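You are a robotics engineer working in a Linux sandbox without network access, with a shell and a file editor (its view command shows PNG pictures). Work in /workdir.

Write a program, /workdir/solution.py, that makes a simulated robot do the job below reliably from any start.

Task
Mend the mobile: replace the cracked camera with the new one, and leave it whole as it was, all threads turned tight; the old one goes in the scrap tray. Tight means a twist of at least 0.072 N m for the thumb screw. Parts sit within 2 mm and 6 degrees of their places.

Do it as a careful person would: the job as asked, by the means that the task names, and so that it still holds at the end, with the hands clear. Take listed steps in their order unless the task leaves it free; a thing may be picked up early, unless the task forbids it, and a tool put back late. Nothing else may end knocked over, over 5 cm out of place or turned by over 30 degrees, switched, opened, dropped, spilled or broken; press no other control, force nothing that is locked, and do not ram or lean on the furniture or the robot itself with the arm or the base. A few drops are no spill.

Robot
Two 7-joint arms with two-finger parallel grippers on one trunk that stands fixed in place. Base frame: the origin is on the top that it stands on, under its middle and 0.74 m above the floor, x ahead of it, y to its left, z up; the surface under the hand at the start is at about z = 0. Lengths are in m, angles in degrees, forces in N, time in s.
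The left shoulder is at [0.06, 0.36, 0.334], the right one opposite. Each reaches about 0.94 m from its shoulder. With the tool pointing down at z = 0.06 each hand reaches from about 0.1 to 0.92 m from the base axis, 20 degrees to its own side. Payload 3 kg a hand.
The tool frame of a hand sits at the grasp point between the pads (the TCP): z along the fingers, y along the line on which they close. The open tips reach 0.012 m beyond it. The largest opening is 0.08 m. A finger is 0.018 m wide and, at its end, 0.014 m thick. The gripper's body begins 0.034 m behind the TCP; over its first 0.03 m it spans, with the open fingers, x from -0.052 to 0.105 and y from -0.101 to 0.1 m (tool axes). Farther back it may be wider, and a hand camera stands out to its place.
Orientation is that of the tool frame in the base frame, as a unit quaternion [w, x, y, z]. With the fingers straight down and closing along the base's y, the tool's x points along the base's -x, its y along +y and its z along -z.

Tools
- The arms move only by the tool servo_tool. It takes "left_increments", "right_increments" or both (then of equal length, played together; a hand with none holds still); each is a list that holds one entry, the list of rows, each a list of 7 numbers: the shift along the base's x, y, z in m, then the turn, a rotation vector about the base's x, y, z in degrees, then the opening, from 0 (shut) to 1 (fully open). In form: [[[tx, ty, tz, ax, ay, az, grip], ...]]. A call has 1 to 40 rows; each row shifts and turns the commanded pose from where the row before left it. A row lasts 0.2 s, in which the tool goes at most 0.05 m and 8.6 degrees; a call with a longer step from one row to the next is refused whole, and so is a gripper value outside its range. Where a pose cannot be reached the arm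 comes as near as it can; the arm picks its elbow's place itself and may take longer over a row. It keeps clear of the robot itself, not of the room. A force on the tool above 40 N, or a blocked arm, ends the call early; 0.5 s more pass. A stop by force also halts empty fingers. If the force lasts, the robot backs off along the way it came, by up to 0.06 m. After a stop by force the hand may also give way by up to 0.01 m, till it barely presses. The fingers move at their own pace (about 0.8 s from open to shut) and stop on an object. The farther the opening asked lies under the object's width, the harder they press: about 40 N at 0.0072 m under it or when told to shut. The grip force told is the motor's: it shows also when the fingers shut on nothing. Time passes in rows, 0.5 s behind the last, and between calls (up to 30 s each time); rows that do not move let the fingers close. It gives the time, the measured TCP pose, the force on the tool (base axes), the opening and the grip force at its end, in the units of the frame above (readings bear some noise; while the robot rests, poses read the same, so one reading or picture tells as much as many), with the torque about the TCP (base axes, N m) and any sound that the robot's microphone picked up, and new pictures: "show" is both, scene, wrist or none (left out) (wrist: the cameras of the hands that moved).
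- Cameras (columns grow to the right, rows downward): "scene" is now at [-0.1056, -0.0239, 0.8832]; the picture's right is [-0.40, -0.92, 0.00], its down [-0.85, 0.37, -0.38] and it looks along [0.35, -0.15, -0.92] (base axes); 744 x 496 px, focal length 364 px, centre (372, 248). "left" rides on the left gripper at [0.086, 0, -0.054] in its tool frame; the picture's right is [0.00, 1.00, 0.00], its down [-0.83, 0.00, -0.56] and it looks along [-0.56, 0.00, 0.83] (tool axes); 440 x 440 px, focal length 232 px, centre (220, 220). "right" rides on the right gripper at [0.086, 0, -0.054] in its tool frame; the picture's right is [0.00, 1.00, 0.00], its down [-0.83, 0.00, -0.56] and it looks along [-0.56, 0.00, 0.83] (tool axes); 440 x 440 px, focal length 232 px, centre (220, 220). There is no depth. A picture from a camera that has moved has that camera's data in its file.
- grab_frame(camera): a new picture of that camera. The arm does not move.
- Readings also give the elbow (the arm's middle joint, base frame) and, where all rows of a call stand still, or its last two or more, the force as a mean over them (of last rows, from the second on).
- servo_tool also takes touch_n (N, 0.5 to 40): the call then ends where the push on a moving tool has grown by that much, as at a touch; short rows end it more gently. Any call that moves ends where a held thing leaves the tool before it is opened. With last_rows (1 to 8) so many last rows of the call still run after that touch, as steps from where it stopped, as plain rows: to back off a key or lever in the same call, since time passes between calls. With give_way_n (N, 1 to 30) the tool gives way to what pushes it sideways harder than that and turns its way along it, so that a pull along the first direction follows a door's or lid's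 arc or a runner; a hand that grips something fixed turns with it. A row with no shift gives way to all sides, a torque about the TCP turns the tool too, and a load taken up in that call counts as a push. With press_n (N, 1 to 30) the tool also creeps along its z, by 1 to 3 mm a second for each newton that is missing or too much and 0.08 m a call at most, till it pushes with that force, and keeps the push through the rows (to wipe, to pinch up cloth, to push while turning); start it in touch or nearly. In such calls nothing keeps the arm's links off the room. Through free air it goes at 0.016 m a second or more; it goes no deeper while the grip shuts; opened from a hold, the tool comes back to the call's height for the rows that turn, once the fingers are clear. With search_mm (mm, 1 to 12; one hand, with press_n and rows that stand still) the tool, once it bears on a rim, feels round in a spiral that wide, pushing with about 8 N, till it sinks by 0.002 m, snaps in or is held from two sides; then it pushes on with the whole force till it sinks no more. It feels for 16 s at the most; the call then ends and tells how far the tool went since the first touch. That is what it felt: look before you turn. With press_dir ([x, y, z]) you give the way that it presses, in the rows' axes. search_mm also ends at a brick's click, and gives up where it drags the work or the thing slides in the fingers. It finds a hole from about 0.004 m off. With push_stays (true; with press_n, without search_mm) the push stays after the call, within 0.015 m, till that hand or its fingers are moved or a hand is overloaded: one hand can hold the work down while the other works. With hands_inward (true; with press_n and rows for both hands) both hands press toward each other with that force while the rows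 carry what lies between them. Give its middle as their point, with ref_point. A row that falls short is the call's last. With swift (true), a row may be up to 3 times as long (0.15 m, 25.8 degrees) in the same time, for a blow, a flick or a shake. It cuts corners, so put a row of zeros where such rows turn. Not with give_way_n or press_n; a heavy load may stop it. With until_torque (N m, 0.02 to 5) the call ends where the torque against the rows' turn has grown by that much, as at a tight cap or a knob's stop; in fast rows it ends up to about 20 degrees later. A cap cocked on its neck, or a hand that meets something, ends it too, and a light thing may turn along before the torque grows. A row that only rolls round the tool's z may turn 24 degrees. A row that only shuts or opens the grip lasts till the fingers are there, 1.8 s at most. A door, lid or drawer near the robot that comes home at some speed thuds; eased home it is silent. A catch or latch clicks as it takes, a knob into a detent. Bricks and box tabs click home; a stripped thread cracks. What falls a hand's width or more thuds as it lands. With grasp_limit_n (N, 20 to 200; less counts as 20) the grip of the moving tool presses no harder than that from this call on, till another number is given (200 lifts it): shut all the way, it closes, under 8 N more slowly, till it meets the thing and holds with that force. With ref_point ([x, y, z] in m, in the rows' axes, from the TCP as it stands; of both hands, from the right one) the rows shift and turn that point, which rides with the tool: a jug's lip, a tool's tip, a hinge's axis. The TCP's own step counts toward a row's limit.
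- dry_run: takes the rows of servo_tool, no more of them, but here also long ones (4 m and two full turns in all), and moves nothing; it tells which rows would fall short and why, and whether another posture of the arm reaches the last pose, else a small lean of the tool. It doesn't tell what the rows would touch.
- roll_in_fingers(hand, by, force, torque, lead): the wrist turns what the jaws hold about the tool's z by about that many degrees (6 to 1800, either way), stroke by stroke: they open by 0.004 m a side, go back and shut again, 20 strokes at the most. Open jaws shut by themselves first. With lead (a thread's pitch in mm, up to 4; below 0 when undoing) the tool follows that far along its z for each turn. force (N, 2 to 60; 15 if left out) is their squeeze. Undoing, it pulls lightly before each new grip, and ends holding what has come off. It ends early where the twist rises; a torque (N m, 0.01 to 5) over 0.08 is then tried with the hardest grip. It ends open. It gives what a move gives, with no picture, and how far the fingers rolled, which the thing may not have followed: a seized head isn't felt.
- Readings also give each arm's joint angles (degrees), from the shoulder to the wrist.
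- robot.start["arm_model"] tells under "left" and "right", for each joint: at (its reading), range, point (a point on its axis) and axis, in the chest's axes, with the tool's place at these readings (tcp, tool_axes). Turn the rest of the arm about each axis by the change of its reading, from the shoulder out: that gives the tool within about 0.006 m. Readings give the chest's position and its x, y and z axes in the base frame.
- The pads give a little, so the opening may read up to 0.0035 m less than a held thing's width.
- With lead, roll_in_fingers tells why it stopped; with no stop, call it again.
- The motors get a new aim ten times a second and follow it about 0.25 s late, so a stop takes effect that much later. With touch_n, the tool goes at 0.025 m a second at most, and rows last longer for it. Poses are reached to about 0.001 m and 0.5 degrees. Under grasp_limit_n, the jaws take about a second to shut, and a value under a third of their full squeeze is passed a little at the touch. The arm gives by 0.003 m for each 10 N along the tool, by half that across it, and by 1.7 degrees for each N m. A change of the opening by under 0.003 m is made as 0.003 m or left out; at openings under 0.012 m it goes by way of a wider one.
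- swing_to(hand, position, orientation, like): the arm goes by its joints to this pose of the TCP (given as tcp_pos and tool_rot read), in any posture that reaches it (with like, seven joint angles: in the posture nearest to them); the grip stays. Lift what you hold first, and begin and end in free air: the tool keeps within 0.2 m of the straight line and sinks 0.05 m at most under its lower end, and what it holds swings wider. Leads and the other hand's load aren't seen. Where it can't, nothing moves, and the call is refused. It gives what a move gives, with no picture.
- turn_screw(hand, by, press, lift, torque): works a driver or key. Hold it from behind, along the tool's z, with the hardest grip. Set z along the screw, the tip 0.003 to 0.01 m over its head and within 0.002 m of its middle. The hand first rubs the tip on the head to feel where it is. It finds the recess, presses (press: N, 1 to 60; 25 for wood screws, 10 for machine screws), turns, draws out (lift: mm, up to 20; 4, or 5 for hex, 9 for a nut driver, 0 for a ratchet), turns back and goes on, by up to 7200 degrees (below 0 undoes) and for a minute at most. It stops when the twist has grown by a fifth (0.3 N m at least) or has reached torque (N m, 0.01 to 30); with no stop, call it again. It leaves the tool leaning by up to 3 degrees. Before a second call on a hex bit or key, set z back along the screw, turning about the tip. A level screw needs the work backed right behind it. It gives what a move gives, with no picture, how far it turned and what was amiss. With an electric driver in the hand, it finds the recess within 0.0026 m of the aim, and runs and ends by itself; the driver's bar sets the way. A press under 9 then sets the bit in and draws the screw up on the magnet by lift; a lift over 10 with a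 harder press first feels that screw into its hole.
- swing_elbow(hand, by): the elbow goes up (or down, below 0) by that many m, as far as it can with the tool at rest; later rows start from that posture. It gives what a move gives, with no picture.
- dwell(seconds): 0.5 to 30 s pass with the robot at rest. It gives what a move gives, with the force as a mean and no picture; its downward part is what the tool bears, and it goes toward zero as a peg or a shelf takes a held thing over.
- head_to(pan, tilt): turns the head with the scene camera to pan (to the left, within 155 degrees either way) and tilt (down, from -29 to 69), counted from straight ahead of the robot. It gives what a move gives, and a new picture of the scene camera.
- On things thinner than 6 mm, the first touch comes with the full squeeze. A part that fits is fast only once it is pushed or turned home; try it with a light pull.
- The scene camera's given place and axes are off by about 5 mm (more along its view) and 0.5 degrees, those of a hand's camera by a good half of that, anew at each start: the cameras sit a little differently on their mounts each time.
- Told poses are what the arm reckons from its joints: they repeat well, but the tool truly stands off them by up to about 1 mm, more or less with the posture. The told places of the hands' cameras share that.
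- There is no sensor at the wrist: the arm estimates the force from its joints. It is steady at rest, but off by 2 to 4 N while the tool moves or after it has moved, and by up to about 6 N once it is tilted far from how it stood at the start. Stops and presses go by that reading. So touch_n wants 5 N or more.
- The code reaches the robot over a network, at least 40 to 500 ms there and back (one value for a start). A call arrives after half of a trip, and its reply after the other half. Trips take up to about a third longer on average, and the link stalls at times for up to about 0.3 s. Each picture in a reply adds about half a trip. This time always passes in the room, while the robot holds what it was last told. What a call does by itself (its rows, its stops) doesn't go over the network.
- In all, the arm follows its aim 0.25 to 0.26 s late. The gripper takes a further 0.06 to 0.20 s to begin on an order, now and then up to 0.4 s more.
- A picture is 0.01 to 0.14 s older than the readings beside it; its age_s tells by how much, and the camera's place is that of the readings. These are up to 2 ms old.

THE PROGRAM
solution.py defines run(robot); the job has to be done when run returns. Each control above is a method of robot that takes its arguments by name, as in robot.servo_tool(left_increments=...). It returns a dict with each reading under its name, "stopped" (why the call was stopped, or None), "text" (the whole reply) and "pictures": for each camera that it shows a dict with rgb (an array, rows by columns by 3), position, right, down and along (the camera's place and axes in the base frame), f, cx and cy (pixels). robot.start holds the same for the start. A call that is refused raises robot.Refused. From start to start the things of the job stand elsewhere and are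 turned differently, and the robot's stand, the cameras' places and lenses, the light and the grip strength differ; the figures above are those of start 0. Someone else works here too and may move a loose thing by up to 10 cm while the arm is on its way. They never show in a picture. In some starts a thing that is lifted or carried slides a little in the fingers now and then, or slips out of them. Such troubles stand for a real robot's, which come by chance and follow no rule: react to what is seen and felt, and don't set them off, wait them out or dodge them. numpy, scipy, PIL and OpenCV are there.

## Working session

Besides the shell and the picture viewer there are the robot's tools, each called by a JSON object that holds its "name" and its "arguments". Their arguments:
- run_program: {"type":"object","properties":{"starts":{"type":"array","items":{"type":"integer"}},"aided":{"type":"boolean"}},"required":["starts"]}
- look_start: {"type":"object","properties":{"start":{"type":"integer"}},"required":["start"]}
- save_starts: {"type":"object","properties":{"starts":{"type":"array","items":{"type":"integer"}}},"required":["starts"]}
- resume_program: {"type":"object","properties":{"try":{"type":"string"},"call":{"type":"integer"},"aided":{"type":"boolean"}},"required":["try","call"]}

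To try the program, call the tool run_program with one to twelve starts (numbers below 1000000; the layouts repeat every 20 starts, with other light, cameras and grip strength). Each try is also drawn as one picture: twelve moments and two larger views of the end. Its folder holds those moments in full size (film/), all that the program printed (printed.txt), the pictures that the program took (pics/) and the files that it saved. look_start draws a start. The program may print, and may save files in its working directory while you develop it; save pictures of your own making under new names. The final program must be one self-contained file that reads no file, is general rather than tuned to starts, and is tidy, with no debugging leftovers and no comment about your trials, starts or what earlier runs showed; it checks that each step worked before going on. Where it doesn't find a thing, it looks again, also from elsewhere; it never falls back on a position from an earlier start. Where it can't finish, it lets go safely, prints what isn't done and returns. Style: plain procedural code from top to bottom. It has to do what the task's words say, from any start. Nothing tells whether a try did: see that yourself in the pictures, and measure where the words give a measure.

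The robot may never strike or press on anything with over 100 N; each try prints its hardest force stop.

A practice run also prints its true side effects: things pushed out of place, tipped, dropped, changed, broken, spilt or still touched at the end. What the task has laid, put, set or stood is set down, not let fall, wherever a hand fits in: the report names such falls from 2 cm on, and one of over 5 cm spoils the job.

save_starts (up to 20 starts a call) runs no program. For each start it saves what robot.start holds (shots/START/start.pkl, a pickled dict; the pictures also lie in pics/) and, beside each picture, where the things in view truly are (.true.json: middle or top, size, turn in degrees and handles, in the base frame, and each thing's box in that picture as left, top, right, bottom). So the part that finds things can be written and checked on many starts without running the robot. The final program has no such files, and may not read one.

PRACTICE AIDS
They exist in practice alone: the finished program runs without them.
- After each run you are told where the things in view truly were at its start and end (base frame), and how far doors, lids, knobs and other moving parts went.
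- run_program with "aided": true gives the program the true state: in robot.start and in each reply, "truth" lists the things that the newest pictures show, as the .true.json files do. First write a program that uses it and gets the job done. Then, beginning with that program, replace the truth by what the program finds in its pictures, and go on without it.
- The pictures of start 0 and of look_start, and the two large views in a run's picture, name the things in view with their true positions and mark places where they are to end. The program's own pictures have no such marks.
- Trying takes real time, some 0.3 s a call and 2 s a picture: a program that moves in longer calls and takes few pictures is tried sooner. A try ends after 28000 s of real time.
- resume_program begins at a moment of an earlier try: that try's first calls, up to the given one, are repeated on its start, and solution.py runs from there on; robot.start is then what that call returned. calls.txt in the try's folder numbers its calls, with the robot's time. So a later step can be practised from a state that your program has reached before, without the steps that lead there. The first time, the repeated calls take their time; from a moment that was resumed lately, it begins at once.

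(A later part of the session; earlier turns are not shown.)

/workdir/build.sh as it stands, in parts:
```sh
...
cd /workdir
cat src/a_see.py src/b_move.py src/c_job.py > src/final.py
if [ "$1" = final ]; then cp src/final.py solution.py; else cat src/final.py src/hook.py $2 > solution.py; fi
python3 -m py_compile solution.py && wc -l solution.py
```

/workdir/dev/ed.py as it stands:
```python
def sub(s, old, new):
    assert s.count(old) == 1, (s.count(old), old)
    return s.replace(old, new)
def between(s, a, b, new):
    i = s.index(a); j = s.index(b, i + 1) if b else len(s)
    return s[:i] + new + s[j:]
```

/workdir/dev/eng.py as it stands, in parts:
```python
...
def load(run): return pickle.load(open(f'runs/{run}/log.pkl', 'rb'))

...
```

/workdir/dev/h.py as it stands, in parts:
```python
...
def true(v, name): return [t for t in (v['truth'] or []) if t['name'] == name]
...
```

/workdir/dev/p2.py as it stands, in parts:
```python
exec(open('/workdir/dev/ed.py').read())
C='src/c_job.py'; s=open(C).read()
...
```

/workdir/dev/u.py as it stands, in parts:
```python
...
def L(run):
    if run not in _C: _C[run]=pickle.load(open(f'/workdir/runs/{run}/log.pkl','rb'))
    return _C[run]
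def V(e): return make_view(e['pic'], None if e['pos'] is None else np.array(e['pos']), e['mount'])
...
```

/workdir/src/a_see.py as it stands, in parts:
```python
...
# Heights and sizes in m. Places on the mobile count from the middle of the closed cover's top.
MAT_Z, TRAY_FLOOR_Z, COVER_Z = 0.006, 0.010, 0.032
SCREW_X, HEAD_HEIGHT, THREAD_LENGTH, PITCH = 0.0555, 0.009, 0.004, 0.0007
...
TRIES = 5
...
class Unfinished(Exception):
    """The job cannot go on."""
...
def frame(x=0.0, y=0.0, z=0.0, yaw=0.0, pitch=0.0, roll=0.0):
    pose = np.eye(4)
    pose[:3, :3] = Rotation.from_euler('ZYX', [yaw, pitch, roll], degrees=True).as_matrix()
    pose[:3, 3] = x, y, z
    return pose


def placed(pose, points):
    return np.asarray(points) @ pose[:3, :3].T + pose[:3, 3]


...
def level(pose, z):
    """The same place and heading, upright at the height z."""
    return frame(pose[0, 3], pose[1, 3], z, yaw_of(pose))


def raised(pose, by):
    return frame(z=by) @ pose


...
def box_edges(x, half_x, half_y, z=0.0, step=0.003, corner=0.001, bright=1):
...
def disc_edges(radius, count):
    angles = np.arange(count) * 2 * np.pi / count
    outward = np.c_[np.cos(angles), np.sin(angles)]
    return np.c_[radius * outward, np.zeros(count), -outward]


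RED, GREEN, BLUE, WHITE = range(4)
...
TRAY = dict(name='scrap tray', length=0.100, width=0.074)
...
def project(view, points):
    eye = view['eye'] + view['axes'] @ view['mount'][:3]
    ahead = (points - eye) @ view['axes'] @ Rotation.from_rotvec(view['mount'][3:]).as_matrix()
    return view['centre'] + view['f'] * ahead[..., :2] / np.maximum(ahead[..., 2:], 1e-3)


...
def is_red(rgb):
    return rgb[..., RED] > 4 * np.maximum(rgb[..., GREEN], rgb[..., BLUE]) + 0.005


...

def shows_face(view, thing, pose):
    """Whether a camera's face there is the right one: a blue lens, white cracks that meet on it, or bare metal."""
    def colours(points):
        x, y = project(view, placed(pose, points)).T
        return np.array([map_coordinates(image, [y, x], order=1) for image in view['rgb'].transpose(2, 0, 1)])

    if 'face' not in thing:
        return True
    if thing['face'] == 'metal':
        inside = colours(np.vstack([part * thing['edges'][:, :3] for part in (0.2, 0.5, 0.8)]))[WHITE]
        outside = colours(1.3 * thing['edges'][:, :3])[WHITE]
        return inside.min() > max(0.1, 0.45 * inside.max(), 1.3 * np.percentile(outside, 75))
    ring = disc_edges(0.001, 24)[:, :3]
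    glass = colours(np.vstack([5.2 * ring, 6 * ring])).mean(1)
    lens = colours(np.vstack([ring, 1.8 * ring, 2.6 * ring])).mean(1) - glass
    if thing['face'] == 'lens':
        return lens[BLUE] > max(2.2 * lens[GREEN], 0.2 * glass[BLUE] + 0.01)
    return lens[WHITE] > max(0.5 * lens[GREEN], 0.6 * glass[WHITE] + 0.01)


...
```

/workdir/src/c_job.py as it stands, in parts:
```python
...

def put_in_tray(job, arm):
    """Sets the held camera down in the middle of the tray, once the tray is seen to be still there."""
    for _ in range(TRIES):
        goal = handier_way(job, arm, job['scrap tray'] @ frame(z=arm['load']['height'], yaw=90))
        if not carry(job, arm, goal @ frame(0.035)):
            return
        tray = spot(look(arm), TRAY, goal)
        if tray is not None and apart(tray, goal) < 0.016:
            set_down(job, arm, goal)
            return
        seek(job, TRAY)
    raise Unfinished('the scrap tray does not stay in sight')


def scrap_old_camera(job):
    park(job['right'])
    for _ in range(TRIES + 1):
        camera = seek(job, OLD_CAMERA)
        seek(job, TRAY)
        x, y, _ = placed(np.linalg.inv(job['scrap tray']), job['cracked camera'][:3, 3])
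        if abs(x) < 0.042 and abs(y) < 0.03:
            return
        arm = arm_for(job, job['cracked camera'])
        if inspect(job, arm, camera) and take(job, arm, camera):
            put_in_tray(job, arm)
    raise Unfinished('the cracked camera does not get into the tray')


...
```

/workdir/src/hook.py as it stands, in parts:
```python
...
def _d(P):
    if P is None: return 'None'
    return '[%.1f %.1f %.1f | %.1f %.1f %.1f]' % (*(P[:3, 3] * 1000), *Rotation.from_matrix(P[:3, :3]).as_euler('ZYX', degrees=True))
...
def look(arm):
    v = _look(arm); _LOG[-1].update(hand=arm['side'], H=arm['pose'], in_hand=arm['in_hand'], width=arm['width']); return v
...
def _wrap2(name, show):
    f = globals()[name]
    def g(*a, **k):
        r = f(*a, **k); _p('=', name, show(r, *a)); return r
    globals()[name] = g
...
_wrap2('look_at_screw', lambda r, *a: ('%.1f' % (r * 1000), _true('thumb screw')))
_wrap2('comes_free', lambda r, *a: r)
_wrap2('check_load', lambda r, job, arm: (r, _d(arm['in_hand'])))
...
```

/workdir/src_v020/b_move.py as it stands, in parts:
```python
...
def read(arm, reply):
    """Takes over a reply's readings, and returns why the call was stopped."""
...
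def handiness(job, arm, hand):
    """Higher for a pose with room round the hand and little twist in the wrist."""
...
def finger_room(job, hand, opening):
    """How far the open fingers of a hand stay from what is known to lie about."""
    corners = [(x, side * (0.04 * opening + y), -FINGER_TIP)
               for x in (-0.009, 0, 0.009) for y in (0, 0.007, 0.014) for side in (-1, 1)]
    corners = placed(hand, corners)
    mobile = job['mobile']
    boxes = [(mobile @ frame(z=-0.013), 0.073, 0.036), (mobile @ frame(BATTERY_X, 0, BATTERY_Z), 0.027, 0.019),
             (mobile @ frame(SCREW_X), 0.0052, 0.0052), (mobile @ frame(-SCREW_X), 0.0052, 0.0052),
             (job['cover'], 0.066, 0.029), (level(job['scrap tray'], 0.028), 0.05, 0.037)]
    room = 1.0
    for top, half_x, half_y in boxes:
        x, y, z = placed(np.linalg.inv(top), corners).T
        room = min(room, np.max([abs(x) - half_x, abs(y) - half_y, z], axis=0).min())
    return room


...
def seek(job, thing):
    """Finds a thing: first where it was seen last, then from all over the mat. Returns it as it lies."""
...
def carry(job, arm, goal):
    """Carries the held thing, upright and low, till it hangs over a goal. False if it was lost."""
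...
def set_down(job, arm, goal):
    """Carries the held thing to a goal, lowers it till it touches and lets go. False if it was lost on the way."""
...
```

View /workdir/runs/036_start7/film.png

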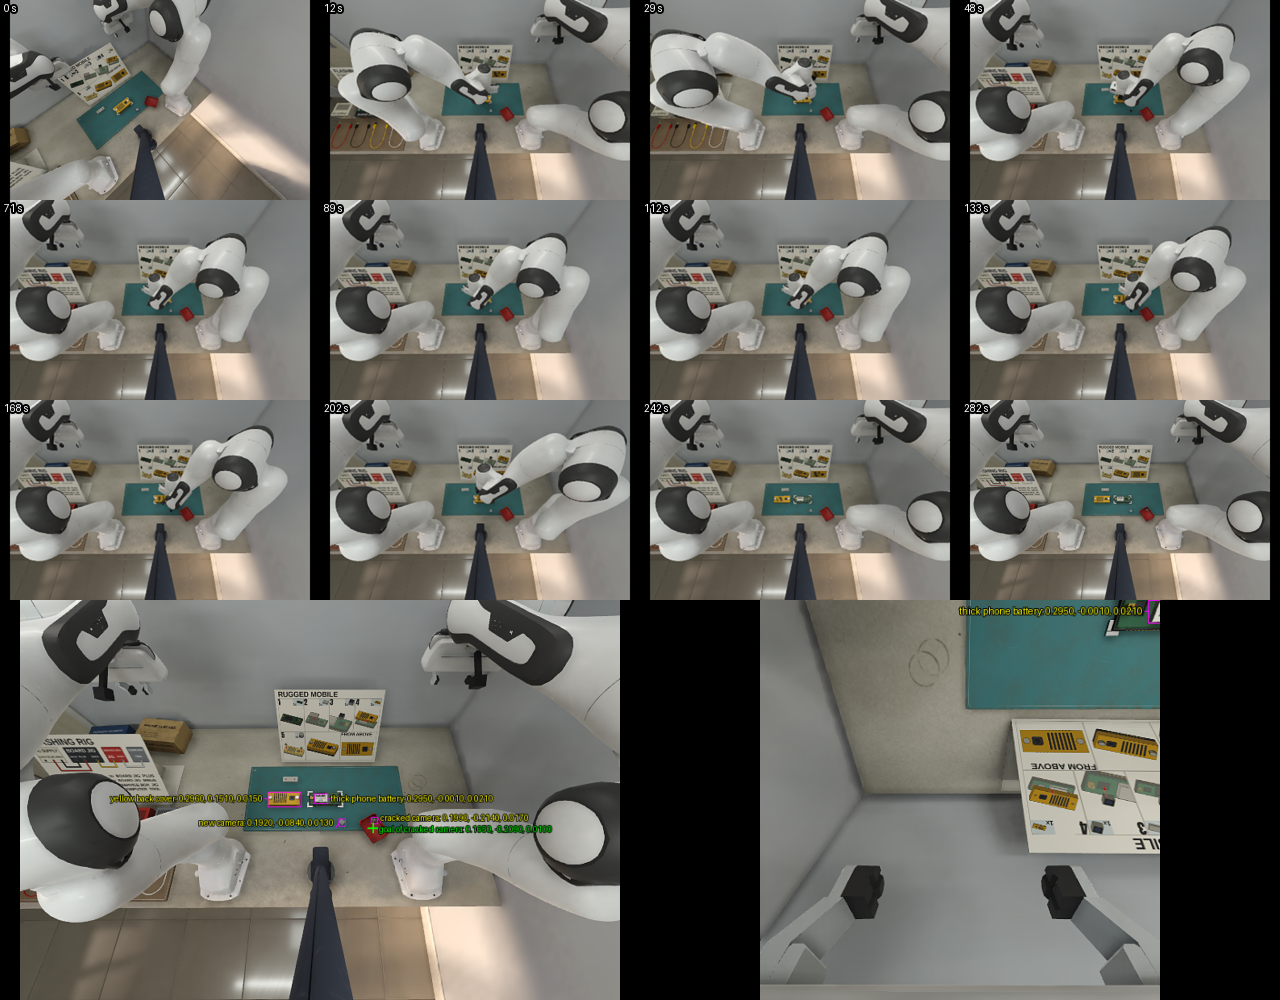

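```bash
cd /workdir; cat > dev/p3.py <<'E'
exec(open('/workdir/dev/ed.py').read())
A='src/a_see.py'; s=open(A).read()
s=sub(s,'''def shows_face(view, thing, pose):
    """Whether a camera's face there is the right one: a blue lens, white cracks that meet on it, or bare metal."""
    def colours(points):
        x, y = project(view, placed(pose, points)).T
        return np.array([map_coordinates(image, [y, x], order=1) for image in view['rgb'].transpose(2, 0, 1)])

    if 'face' not in thing:
        return True
    if thing['face'] == 'metal':
        inside = colours(np.vstack([part * thing['edges'][:, :3] for part in (0.2, 0.5, 0.8)]))[WHITE]
        outside = colours(1.3 * thing['edges'][:, :3])[WHITE]
        return inside.min() > max(0.1, 0.45 * inside.max(), 1.3 * np.percentile(outside, 75))
    ring = disc_edges(0.001, 24)[:, :3]
    glass = colours(np.vstack([5.2 * ring, 6 * ring])).mean(1)
    lens = colours(np.vstack([ring, 1.8 * ring, 2.6 * ring])).mean(1) - glass
''','''def colours(view, pose, points):
    x, y = project(view, placed(pose, points)).T
    return np.array([map_coordinates(image, [y, x], order=1) for image in view['rgb'].transpose(2, 0, 1)]).T


def shows_tray(view, tray, hand):
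    """Whether the tray's rim is still there, on the side where the fingers do not hide it."""
    top, rim = level(tray, TRAY_RIM_Z), box_edges(0, TRAY['length'] / 2, TRAY['width'] / 2, corner=0.012)
    rim = rim[placed(np.linalg.inv(hand) @ top, rim[:, :3])[:, 0] < -0.01]
    inward = np.c_[rim[:, 3:], np.zeros(len(rim))]
    return (is_red(colours(view, top, rim[:, :3] + 0.009 * inward)).mean() > 0.8
            and is_red(colours(view, top, rim[:, :3] - 0.014 * inward)).mean() < 0.2)


def shows_face(view, thing, pose):
    """Whether a camera's face there is the right one: a blue lens, white cracks that meet on it, or bare metal."""
    if 'face' not in thing:
        return True
    if thing['face'] == 'metal':
        outline = thing['edges'][:, :3]
        inside = colours(view, pose, np.vstack([0.2 * outline, 0.5 * outline, 0.8 * outline]))[:, WHITE]
        outside = colours(view, pose, 1.3 * outline)[:, WHITE]
        return inside.min() > max(0.1, 0.45 * inside.max(), 1.3 * np.percentile(outside, 75))
    ring = disc_edges(0.001, 24)[:, :3]
    glass = colours(view, pose, np.vstack([5.2 * ring, 6 * ring])).mean(0)
    lens = colours(view, pose, np.vstack([ring, 1.8 * ring, 2.6 * ring])).mean(0) - glass
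''')
s=sub(s,"MAT_Z, TRAY_FLOOR_Z, COVER_Z = 0.006, 0.010, 0.032","MAT_Z, TRAY_FLOOR_Z, TRAY_RIM_Z, COVER_Z = 0.006, 0.010, 0.028, 0.032")
open(A,'w').write(s)
B='src/b_move.py'; s=open(B).read()
s=sub(s,"level(job['scrap tray'], 0.028)","level(job['scrap tray'], TRAY_RIM_Z)")
open(B,'w').write(s)
C='src/c_job.py'; s=open(C).read()
s=between(s,"def put_in_tray","def scrap_old_camera",'''def put_in_tray(job, arm):
    """Sets the held camera down in the middle of the tray, once the tray is seen to be still there."""
    for _ in range(TRIES):
        middle = raised(job['scrap tray'], arm['load']['height'])
        yaw = max(range(0, 360, 15),
                  key=lambda yaw: handiness(job, arm, middle @ frame(yaw=yaw)) + 0.015 * abs(np.sin(np.radians(yaw))))
        if not carry(job, arm, middle @ frame(yaw=yaw)):
            return
        if shows_tray(look(arm), job['scrap tray'], arm['pose']):
            set_down(job, arm, middle @ frame(yaw=yaw))
            return
        seek(job, TRAY)
    raise Unfinished('the scrap tray does not stay in sight')


''')
open(C,'w').write(s)
H='src/hook.py'; s=open(H).read()
s=sub(s,"_wrap2('comes_free'","_wrap2('shows_tray', lambda r, v, tray, hand: (r, _d(tray), _d(hand)))\n_wrap2('comes_free'")
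open(H,'w').write(s)
E
python3 dev/p3.py; ./build.sh; python3 - <<'E'
exec(open('/workdir/dev/u.py').read())
# offline: tray check on the logged views over the tray, with the tray shifted
for run in ['020_start21','036_start25','036_start38','036_start14','016_start29','016_start21']:
    for e in L(run):
        t=T(e,'scrap tray')
        if 'put_in_tray' in e['tag'] and t:
            v=V(e); tray=frame(*t['centre'][:2],0.01,t['yaw'])
            print(run, np.round(1000*placed(np.linalg.inv(e['H']),tray[:3,3])), [''.join('01'[int(shows_tray(v,tray@frame(d*np.cos(a),d*np.sin(a)),e['H']))] for a in np.arange(8)*np.pi/4) for d in (0,0.004,0.008,0.012,0.016,0.025,0.05)])
import pickle
D=pickle.load(open('/workdir/dev/all.pkl','rb')); print(type(D), len(D))
E
ls shots | head -30; python3 - <<'E'
import json,glob
for n in range(20):
    T={}
    for f in glob.glob(f'/workdir/shots/{n}/**/*.true.json',recursive=True):
        d=json.load(open(f)); d=d if isinstance(d,list) else d.get('things',d.get('truth'))
        for t in d: T[t['name']]=t
    g=lambda k:(T[k].get('centre',T[k].get('top'))[:2],round(T[k]['yaw'])) if k in T else None
    print(n,g('yellow back cover'),'tray',g('scrap tray') or g('scrap'),'new',g('new camera'))
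E
```

```text
1133 solution.py
020_start21 [-34.  -0. -47.] ['11111111', '11111111', '01111111', '00100000', '00000000', '00000000', '00000000']
036_start25 [-35.   1. -47.] ['11111111', '11111111', '11110111', '01100001', '00000000', '00000000', '00000000']
036_start38 [-35.   1. -46.] ['11111111', '11111111', '01111111', '00100100', '00000000', '00000000', '00000000']
036_start14 [-34.  -1. -47.] ['11111111', '11111111', '11110111', '01000001', '00000000', '00000000', '00000000']
016_start29 [-33.   1. -49.] ['11111111', '11111111', '11111111', '01000001', '00000000', '00000000', '00000000']
016_start21 [-33.  -0. -49.] ['11111111', '11111111', '01111111', '00110000', '00000000', '00000000', '00000000']
<class 'dict'> 5
0
1
10
11
12
13
14
15
16
17
18
19
2
3
4
5
6
7
8
9
0 ([0.295, -0.02], -90) tray ([0.253, -0.256], 31) new ([0.192, 0.036], -38)
1 ([0.295, 0.08], -90) tray ([0.254, -0.112], -114) new ([0.162, -0.102], -5)
2 ([0.345, -0.02], -90) tray ([0.303, -0.154], -82) new ([0.271, -0.042], -92)
3 ([0.345, -0.02], -90) tray ([0.216, -0.203], 13) new ([0.294, -0.124], 69)
4 ([0.295, 0.08], -90) tray ([0.375, -0.14], -90) new ([0.2, -0.007], 50)
5 ([0.295, 0.03], -90) tray ([0.375, -0.19], -90) new ([0.204, -0.112], -80)
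6 ([0.295, 0.03], -90) tray ([0.375, -0.19], -90) new ([0.241, -0.153], 150)
7 ([0.295, -0.02], -90) tray ([0.165, -0.209], 30) new ([0.192, -0.084], -132)
8 ([0.345, 0.03], -90) tray ([0.425, -0.19], -90) new ([0.304, -0.187], -146)
9 ([0.295, -0.02], -90) tray ([0.258, -0.246], 33) new ([0.211, 0.045], -114)
10 ([0.295, 0.03], -90) tray ([0.23, -0.195], 170) new ([0.254, -0.102], -179)
11 ([0.295, 0.08], -90) tray ([0.261, -0.162], 136) new ([0.24, 0.124], 154)
12 ([0.345, 0.03], -90) tray ([0.351, -0.202], 165) new ([0.283, -0.002], -99)
13 ([0.295, 0.08], -90) tray ([0.375, -0.14], -90) new ([0.255, -0.166], -139)
14 ([0.295, 0.03], -90) tray ([0.259, -0.134], 74) new ([0.175, -0.141], -33)
15 ([0.345, 0.03], -90) tray ([0.323, -0.206], -150) new ([0.301, -0.1], 69)
16 ([0.295, 0.03], -90) tray ([0.375, -0.19], -90) new ([0.191, -0.125], -71)
17 ([0.295, 0.03], -90) tray ([0.267, -0.203], 153) new ([0.221, -0.082], 18)
18 ([0.295, 0.03], -90) tray ([0.375, -0.19], -90) new ([0.203, 0.122], -26)
19 ([0.295, 0.03], -90) tray ([0.255, -0.204], -71) new ([0.224, 0.124], 28)
```

```bash
cd /workdir && ls && wc -l src/*.py && cat src/a_see.py
```

```text
__pycache__
build.sh
dev
pics
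runs
shots
solution.py
src
src_v016
src_v020
start0
   358 src/a_see.py
   296 src/b_move.py
   399 src/c_job.py
  1053 src/final.py
    80 src/hook.py
  2186 total
"""Mends the mobile: swaps its cracked camera for the new one and screws it shut again.

Poses are 4 x 4 matrices in the base frame. A thing's pose lies in the middle of its top, with x
along its length. A hand's pose lies at the TCP, with z up the fingers, y along the line on which
they close and the camera on the side of -x.
"""
import cv2
import numpy as np
from scipy.ndimage import map_coordinates
from scipy.optimize import least_squares
from scipy.spatial.transform import Rotation

# Heights and sizes in m. Places on the mobile count from the middle of the closed cover's top.
MAT_Z, TRAY_FLOOR_Z, TRAY_RIM_Z, COVER_Z = 0.006, 0.010, 0.028, 0.032
SCREW_X, HEAD_HEIGHT, THREAD_LENGTH, PITCH = 0.0555, 0.009, 0.004, 0.0007
POCKET_X, POCKET_Z, BATTERY_X, BATTERY_Z = 0.033, -0.004, -0.018, -0.005
CARRY_Z = 0.040     # underside of a carried thing
HANGING_Z = 0.008   # lift of the cover at which its screws hang just clear of their threads
TRAVEL_Z = 0.075    # TCP of an empty hand on its way
SEARCH_Z = 0.13     # TCP of a hand that looks for a thing
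SWING_Z = 0.22      # TCP where an arm swings in or out
TWIST = 0.12        # N m to which a thumb screw is turned; it is tight from 0.072 on
TRIES = 5

FINGER_TIP = 0.012
TCP_IN_CAMERA = np.array([0.0, 0.0404, 0.0939])
TOOL_TO_HAND = np.diag([-1.0, 1.0, -1.0])
HAND_OUTLINE = [(x, side * y, 0.034) for x, y in ((0.052, 0.02), (0.03, 0.1), (-0.03, 0.1), (-0.125, 0.04))
                for side in (-1, 1)]
ROBOT_COLUMNS = [((0.01, 0.0), 0.06), ((0.06, 0.36), 0.1), ((0.06, -0.36), 0.1)]


class Unfinished(Exception):
    """The job cannot go on."""


# ---------------------------------------------------------------- geometry

def frame(x=0.0, y=0.0, z=0.0, yaw=0.0, pitch=0.0, roll=0.0):
    pose = np.eye(4)
    pose[:3, :3] = Rotation.from_euler('ZYX', [yaw, pitch, roll], degrees=True).as_matrix()
    pose[:3, 3] = x, y, z
    return pose


def placed(pose, points):
    return np.asarray(points) @ pose[:3, :3].T + pose[:3, 3]


def yaw_of(pose):
    return np.degrees(np.arctan2(pose[1, 0], pose[0, 0]))


def tilt_of(pose):
    return np.degrees(np.arccos(min(1.0, pose[2, 2])))


def level(pose, z):
    """The same place and heading, upright at the height z."""
    return frame(pose[0, 3], pose[1, 3], z, yaw_of(pose))


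def raised(pose, by):
    return frame(z=by) @ pose


def wrapped(angle):
    return (angle + 180) % 360 - 180


def apart(a, b):
    """The distance of two poses, seen from above."""
    return np.linalg.norm(a[:2, 3] - b[:2, 3])


def close_to(a, b, distance, angle):
    turn = Rotation.from_matrix(a[:3, :3].T @ b[:3, :3])
    return np.linalg.norm(a[:3, 3] - b[:3, 3]) <= distance and np.degrees(turn.magnitude()) <= angle


def halfway(start, goal):
    step = np.linalg.inv(start) @ goal
    step[:3, :3] = Rotation.from_rotvec(Rotation.from_matrix(step[:3, :3]).as_rotvec() / 2).as_matrix()
    step[:3, 3] /= 2
    return start @ step


def turned_like(pose, model, period):
    """Of the poses that a symmetry makes alike, the one that heads most nearly as the model does."""
    return pose @ frame(yaw=period * round((yaw_of(model) - yaw_of(pose)) / period))


# ---------------------------------------------------------------- things
# A thing is known by its edge points (x, y, z, and the way to the brighter side in x and y), the
# colour channel that shows them, the share of them that has to be seen, the turn after which it
# looks the same, and the ways it can lie. A camera is also known by the face that it turns up.

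def box_edges(x, half_x, half_y, z=0.0, step=0.003, corner=0.001, bright=1):
    rows = []
    for side in (-1, 1):
        for t in np.linspace(corner - half_y, half_y - corner, round(2 * half_y / step)):
            rows.append([x + side * half_x, t, z, -side * bright, 0])
        for t in np.linspace(corner - half_x, half_x - corner, round(2 * half_x / step)):
            rows.append([x + t, side * half_y, z, 0, -side * bright])
    return np.array(rows)


def disc_edges(radius, count):
    angles = np.arange(count) * 2 * np.pi / count
    outward = np.c_[np.cos(angles), np.sin(angles)]
    return np.c_[radius * outward, np.zeros(count), -outward]


RED, GREEN, BLUE, WHITE = range(4)
FLAT, ANY_WAY = ('x', 'y', 'yaw'), ('x', 'y', 'z', 'yaw', 'pitch', 'roll')
COVER = dict(
    name='cover', channel=RED, share=0.62, period=360, free=ANY_WAY,
    width=0.058, height=0.017, opening=1.0, grip_z=-0.001, hover=0.05,
    edges=np.vstack([box_edges(0, 0.066, 0.029, step=0.004, corner=0.003),
                     box_edges(POCKET_X, 0.011, 0.011, corner=0.004, bright=-1)]
                    + [box_edges(0.008 * k - 0.04, 0.002, 0.022, step=0.006, corner=0.002, bright=-1)
                       for k in range(7)]))
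POSTS = dict(
    name='screw posts', channel=RED,
    edges=np.vstack([box_edges(side * SCREW_X, 0.0052, 0.0052, z=-0.003, step=0.0012) for side in (-1, 1)]))
OPEN_MOBILE = dict(
    name='open mobile', channel=RED, share=0.65, period=360, free=FLAT,
    edges=np.vstack([POSTS['edges'], box_edges(BATTERY_X, 0.027, 0.019, z=BATTERY_Z, step=0.004, corner=0.002)]))
NEW_CAMERA = dict(
    name='new camera', face='lens', channel=WHITE, share=0.5, period=90, free=ANY_WAY,
    width=0.018, height=0.013, opening=0.36, grip_z=0.0035, hover=0.035,
    edges=np.vstack([box_edges(0, 0.0089, 0.0089, z=-0.0008, step=0.0025, corner=0.002),
                     box_edges(0, 0.00785, 0.00785, step=0.0025, corner=0.0015, bright=-1)]))
OLD_CAMERA = dict(NEW_CAMERA, name='cracked camera', face='cracks', share=0.62)
ON_ITS_SIDE = dict(face='metal', share=0.85, period=180, height=0.018, edges=box_edges(0, 0.0065, 0.009, step=0.0015))
UPSIDE_DOWN = dict(face='metal', share=0.85, edges=box_edges(0, 0.009, 0.009, step=0.0015))
SCREW = dict(
    name='thumb screw', channel=BLUE, period=1, free=('y', 'z'),
    width=0.015, opening=0.3, edges=disc_edges(0.0073, 32))
TRAY = dict(name='scrap tray', length=0.100, width=0.074)


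# ---------------------------------------------------------------- seeing

def make_view(picture, tcp=None, mount=np.zeros(6)):
    """A picture in linear light with its share of white, and its camera. Mount corrects the camera's told pose."""
    axes = np.array([picture['right'], picture['down'], picture['along']]).T
    eye = np.array(picture['position']) if tcp is None else tcp - axes @ TCP_IN_CAMERA
    rgb = (np.asarray(picture['rgb'], np.float32) / 255) ** 2.2
    return dict(rgb=np.dstack([rgb, rgb.min(-1)]), axes=axes, eye=eye, mount=mount,
                f=picture['f'], centre=np.array([picture['cx'], picture['cy']]) - 0.5)


def project(view, points):
    eye = view['eye'] + view['axes'] @ view['mount'][:3]
    ahead = (points - eye) @ view['axes'] @ Rotation.from_rotvec(view['mount'][3:]).as_matrix()
    return view['centre'] + view['f'] * ahead[..., :2] / np.maximum(ahead[..., 2:], 1e-3)


def from_above(view, image, plane, cells, size):
    """The image as laid on a plane, in a square grid round its origin: values, points, what is in view."""
    x, y = np.meshgrid(*[size * np.arange(-cells, cells + 1)] * 2)
    points = placed(plane, np.dstack([x, y, np.zeros_like(x)]))
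    pixels = np.clip(project(view, points), -9, 9999).astype(np.float32)
    inside = ((pixels > 0) & (pixels < np.array(image.shape[1::-1]) - 1)).all(-1)
    return cv2.remap(image, pixels, None, cv2.INTER_LINEAR, borderMode=cv2.BORDER_REPLICATE), points, inside


def scan(view, thing, plane, reach, turn=180, size=0.001, count=1):
    """The best matches of a thing on a plane, within reach of its origin and turn of its x axis."""
    edges = thing['edges']
    radius = int(np.hypot(edges[:, 0], edges[:, 1]).max() / size) + 2
    cells = int(reach / size)
    image = np.log(view['rgb'][..., thing['channel']] + 0.005) / 2
    flat, _, inside = from_above(view, image, plane @ frame(z=edges[:, 2].mean()), cells + radius, size)
    flat = cv2.GaussianBlur(flat, (0, 0), 0.8)
    rise_x, rise_y = cv2.Sobel(flat, cv2.CV_32F, 1, 0) / 8, cv2.Sobel(flat, cv2.CV_32F, 0, 1) / 8
    weight = (inside / (np.hypot(rise_x, rise_y) + 0.04) / len(edges)).astype(np.float32)
    rise_x, rise_y = rise_x * weight, rise_y * weight
    span = 2 * cells + 1
    best, best_yaw = np.full((span, span), -1, np.float32), np.zeros((span, span))
    step = np.degrees(1.5 / radius)
    steps = int(min(turn, thing['period'] / 2) / step + 0.5)
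    for yaw in step * np.arange(-steps, steps + 1):
        turned = frame(yaw=yaw)[:2, :2].T
        score = np.zeros_like(best)
        for (i, j), (a, b) in zip(np.round(edges[:, :2] @ turned / size).astype(int) + radius,
                                  np.float32(edges[:, 3:] @ turned)):
            score += a * rise_x[j:j + span, i:i + span] + b * rise_y[j:j + span, i:i + span]
        best_yaw[score > best] = yaw
        best = np.maximum(best, score)
    matches = []
    for _ in range(count):
        j, i = np.unravel_index(best.argmax(), best.shape)
        matches.append((float(best[j, i]), plane @ frame((i - cells) * size, (j - cells) * size, 0, best_yaw[j, i])))
        cv2.circle(best, (int(i), int(j)), radius // 2, -1, -1)
    return matches


def find_edges(view, thing, pose, reach):
    """Where a thing's edges show within reach pixels of where the pose puts them: points, pixels, normals."""
    image, edges = view['rgb'][..., thing['channel']], thing['edges']
    brighter = 1e-4 * np.c_[edges[:, 3:], np.zeros(len(edges))]
    pixels = project(view, placed(pose, edges[:, :3]))
    across = project(view, placed(pose, edges[:, :3] + brighter)) - pixels
    along = project(view, placed(pose, edges[:, :3] + np.cross([0, 0, 1], brighter))) - pixels
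    along /= np.linalg.norm(along, axis=1, keepdims=True) + 1e-12
    normals = along[:, ::-1] * [1, -1]
    normals *= np.sign((normals * across).sum(1, keepdims=True))
    offsets = np.arange(-reach - 1, reach + 1.01, 0.5)
    samples = (pixels[:, None, None] + offsets[:, None, None] * normals[:, None, None]
               + np.array([[-0.8], [0], [0.8]]) * along[:, None, None])
    profile = map_coordinates(image, [samples[..., 1], samples[..., 0]], order=1, mode='nearest').mean(2)
    rise = (profile[:, 3:-1] + profile[:, 4:] - profile[:, :-4] - profile[:, 1:-3]) / 2
    before, here, after, offsets = rise[:, :-2], rise[:, 1:-1], rise[:, 2:], offsets[3:-3]
    peaks = (here >= before) & (here > after) & (here > 0.002 + 0.1 * profile[:, 3:-3])
    chosen = np.argmax(peaks * np.sqrt(abs(here)) * np.exp(-0.5 * (offsets / reach) ** 2), axis=1)
    at = np.arange(len(edges)), chosen
    shifts = offsets[chosen] + 0.25 * (before - after)[at] / np.minimum((before - 2 * here + after)[at], -1e-9)
    seen = peaks[at] & ((pixels > 2) & (pixels < np.array(image.shape[::-1]) - 3)).all(1)
    return edges[seen, :3], (pixels + shifts[:, None] * normals)[seen], normals[seen]


def misfit(view, pose, found):
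    points, pixels, normals = found
    return ((project(view, placed(pose, points)) - pixels) * normals).sum(1)


def fit(view, thing, pose, free):
    """Moves a pose till the thing's edges lie on the picture's. Returns it and the share of edges that do."""
    units = np.array([0.001 if len(name) == 1 else 1.0 for name in free])

    def moved(change):
        return pose @ frame(**dict(zip(free, change * units)))

    for reach in (4, 3, 2, 1.5):
        found = find_edges(view, thing, pose, reach)
        pose = moved(least_squares(lambda change: np.r_[misfit(view, moved(change), found), 0.05 * change],
                                   np.zeros(len(free)), loss='cauchy', f_scale=reach / 4).x)
    return pose, (abs(misfit(view, pose, found)) < 0.8).sum() / len(thing['edges'])


def match(view, thing, guesses, share=None):
    """The thing's pose if the picture shows it near one of these poses, else None."""
    starts = sorted((scan(view, thing, guess, 0.015, 8)[0] for guess in guesses), key=lambda start: -start[0])
    fits = [fit(view, thing, pose, thing['free']) for _, pose in starts[:4]]
    for pose, seen in sorted(fits, key=lambda result: -result[1]):
        if seen >= (share or thing['share']) and shows_face(view, thing, pose):
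            return pose
    return None


def round_about(pose):
    """Guesses for a thing that may lie higher, lower or more aslant than this."""
    leans = [(0, 0)] + [lean for side in (-1, 1) for lean in ((7 * side, 0), (14 * side, 0), (0, 18 * side))]
    return [pose @ frame(z=z, pitch=pitch, roll=roll) for z in (0, -0.007, 0.007) for pitch, roll in leans]


def is_yellow(rgb):
    return (rgb[..., RED] > 4 * rgb[..., BLUE] + 0.02) & (rgb[..., GREEN] > 0.3 * rgb[..., RED])


def is_red(rgb):
    return rgb[..., RED] > 4 * np.maximum(rgb[..., GREEN], rgb[..., BLUE]) + 0.005


def is_teal(rgb):
    return np.minimum(rgb[..., GREEN], rgb[..., BLUE]) > 1.35 * rgb[..., RED] + 0.002


def patches(view, has_colour, plane, least_area):
    """Patches of a colour on a plane, the nearest to its origin first: pose, length and width of each."""
    size = 0.002
    rgb, points, inside = from_above(view, view['rgb'], plane, 220, size)
    mask = cv2.morphologyEx(np.uint8(inside & has_colour(rgb)), cv2.MORPH_CLOSE, np.ones((5, 5), np.uint8))
    count, labels, stats, _ = cv2.connectedComponentsWithStats(mask)
    found = []
    for label in range(1, count):
        if stats[label, cv2.CC_STAT_AREA] * size ** 2 >= least_area:
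            (x, y), (a, b), yaw = cv2.minAreaRect(np.float32(1000 * points[labels == label][:, :2]))
            pose = frame(x / 1000, y / 1000, plane[2, 3], yaw + 90 * (b > a))
            found.append((pose, max(a, b) / 1000, min(a, b) / 1000))
    return sorted(found, key=lambda patch: apart(patch[0], plane))


def spot(view, thing, around):
    """The pose of a thing anywhere in a picture, or None."""
    if thing is TRAY:
        for pose, length, width in patches(view, is_red, level(around, 0.024), 0.003):
            if -0.008 < length - TRAY['length'] < 0.03 and -0.008 < width - TRAY['width'] < 0.03:
                return level(pose, TRAY_FLOOR_Z)
    elif thing is COVER:
        for pose, _, _ in patches(view, is_yellow, level(around, 0.028), 0.002)[:3]:
            pose = match(view, COVER, round_about(pose) + round_about(pose @ frame(yaw=180)), share=0.75)
            if pose is not None and 0.01 < pose[2, 3] < 0.055 and tilt_of(pose) < 35:
                return pose
    else:
        planes = [level(around, MAT_Z + thing['height'] + z) for z in (0, 0.012)]
        reach = 0.08 if thing['face'] == 'metal' else 0.16
        starts = [start for plane in planes for start in scan(view, thing, plane, reach, count=8)]
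        for _, pose in sorted(starts, key=lambda start: -start[0]):
            pose, seen = fit(view, thing, fit(view, thing, pose, FLAT + ('z',))[0], ANY_WAY)
            if seen >= thing['share'] and shows_face(view, thing, pose) and 0 < pose[2, 3] < 0.052:
                return pose
    return None


def colours(view, pose, points):
    x, y = project(view, placed(pose, points)).T
    return np.array([map_coordinates(image, [y, x], order=1) for image in view['rgb'].transpose(2, 0, 1)]).T


def shows_tray(view, tray, hand):
    """Whether the tray's rim is still there, on the side where the fingers do not hide it."""
    top, rim = level(tray, TRAY_RIM_Z), box_edges(0, TRAY['length'] / 2, TRAY['width'] / 2, corner=0.012)
    rim = rim[placed(np.linalg.inv(hand) @ top, rim[:, :3])[:, 0] < -0.01]
    inward = np.c_[rim[:, 3:], np.zeros(len(rim))]
    return (is_red(colours(view, top, rim[:, :3] + 0.009 * inward)).mean() > 0.8
            and is_red(colours(view, top, rim[:, :3] - 0.014 * inward)).mean() < 0.2)


def shows_face(view, thing, pose):
    """Whether a camera's face there is the right one: a blue lens, white cracks that meet on it, or bare metal."""
    if 'face' not in thing:
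        return True
    if thing['face'] == 'metal':
        outline = thing['edges'][:, :3]
        inside = colours(view, pose, np.vstack([0.2 * outline, 0.5 * outline, 0.8 * outline]))[:, WHITE]
        outside = colours(view, pose, 1.3 * outline)[:, WHITE]
        return inside.min() > max(0.1, 0.45 * inside.max(), 1.3 * np.percentile(outside, 75))
    ring = disc_edges(0.001, 24)[:, :3]
    glass = colours(view, pose, np.vstack([5.2 * ring, 6 * ring])).mean(0)
    lens = colours(view, pose, np.vstack([ring, 1.8 * ring, 2.6 * ring])).mean(0) - glass
    if thing['face'] == 'lens':
        return lens[BLUE] > max(2.2 * lens[GREEN], 0.2 * glass[BLUE] + 0.01)
    return lens[WHITE] > max(0.5 * lens[GREEN], 0.6 * glass[WHITE] + 0.01)


def calibrate(views, cover):
    """The camera's mount and the cover's pose that agree with all these views of the closed cover, or None."""
    found = []
    for view in views:
        pose = match(view, COVER, [raised(cover, z) for z in (-0.006, 0, 0.006)], share=0.75)
        if pose is None:
            return None
        found.append(find_edges(view, COVER, pose, 1.5))

    def unpacked(values):
        return (np.r_[values[:3] / 1000, np.radians(values[3:6])],
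                level(cover, COVER_Z) @ frame(values[6] / 1000, values[7] / 1000, 0, values[8]))

    def misfits(values):
        mount, pose = unpacked(values)
        return np.concatenate([misfit(dict(view, mount=mount), pose, edges) for view, edges in zip(views, found)]
                              + [2 * values[3:6]])

    result = least_squares(misfits, np.zeros(9), loss='soft_l1', f_scale=0.5)
    return unpacked(result.x) if np.median(abs(result.fun)) < 0.6 else None
```

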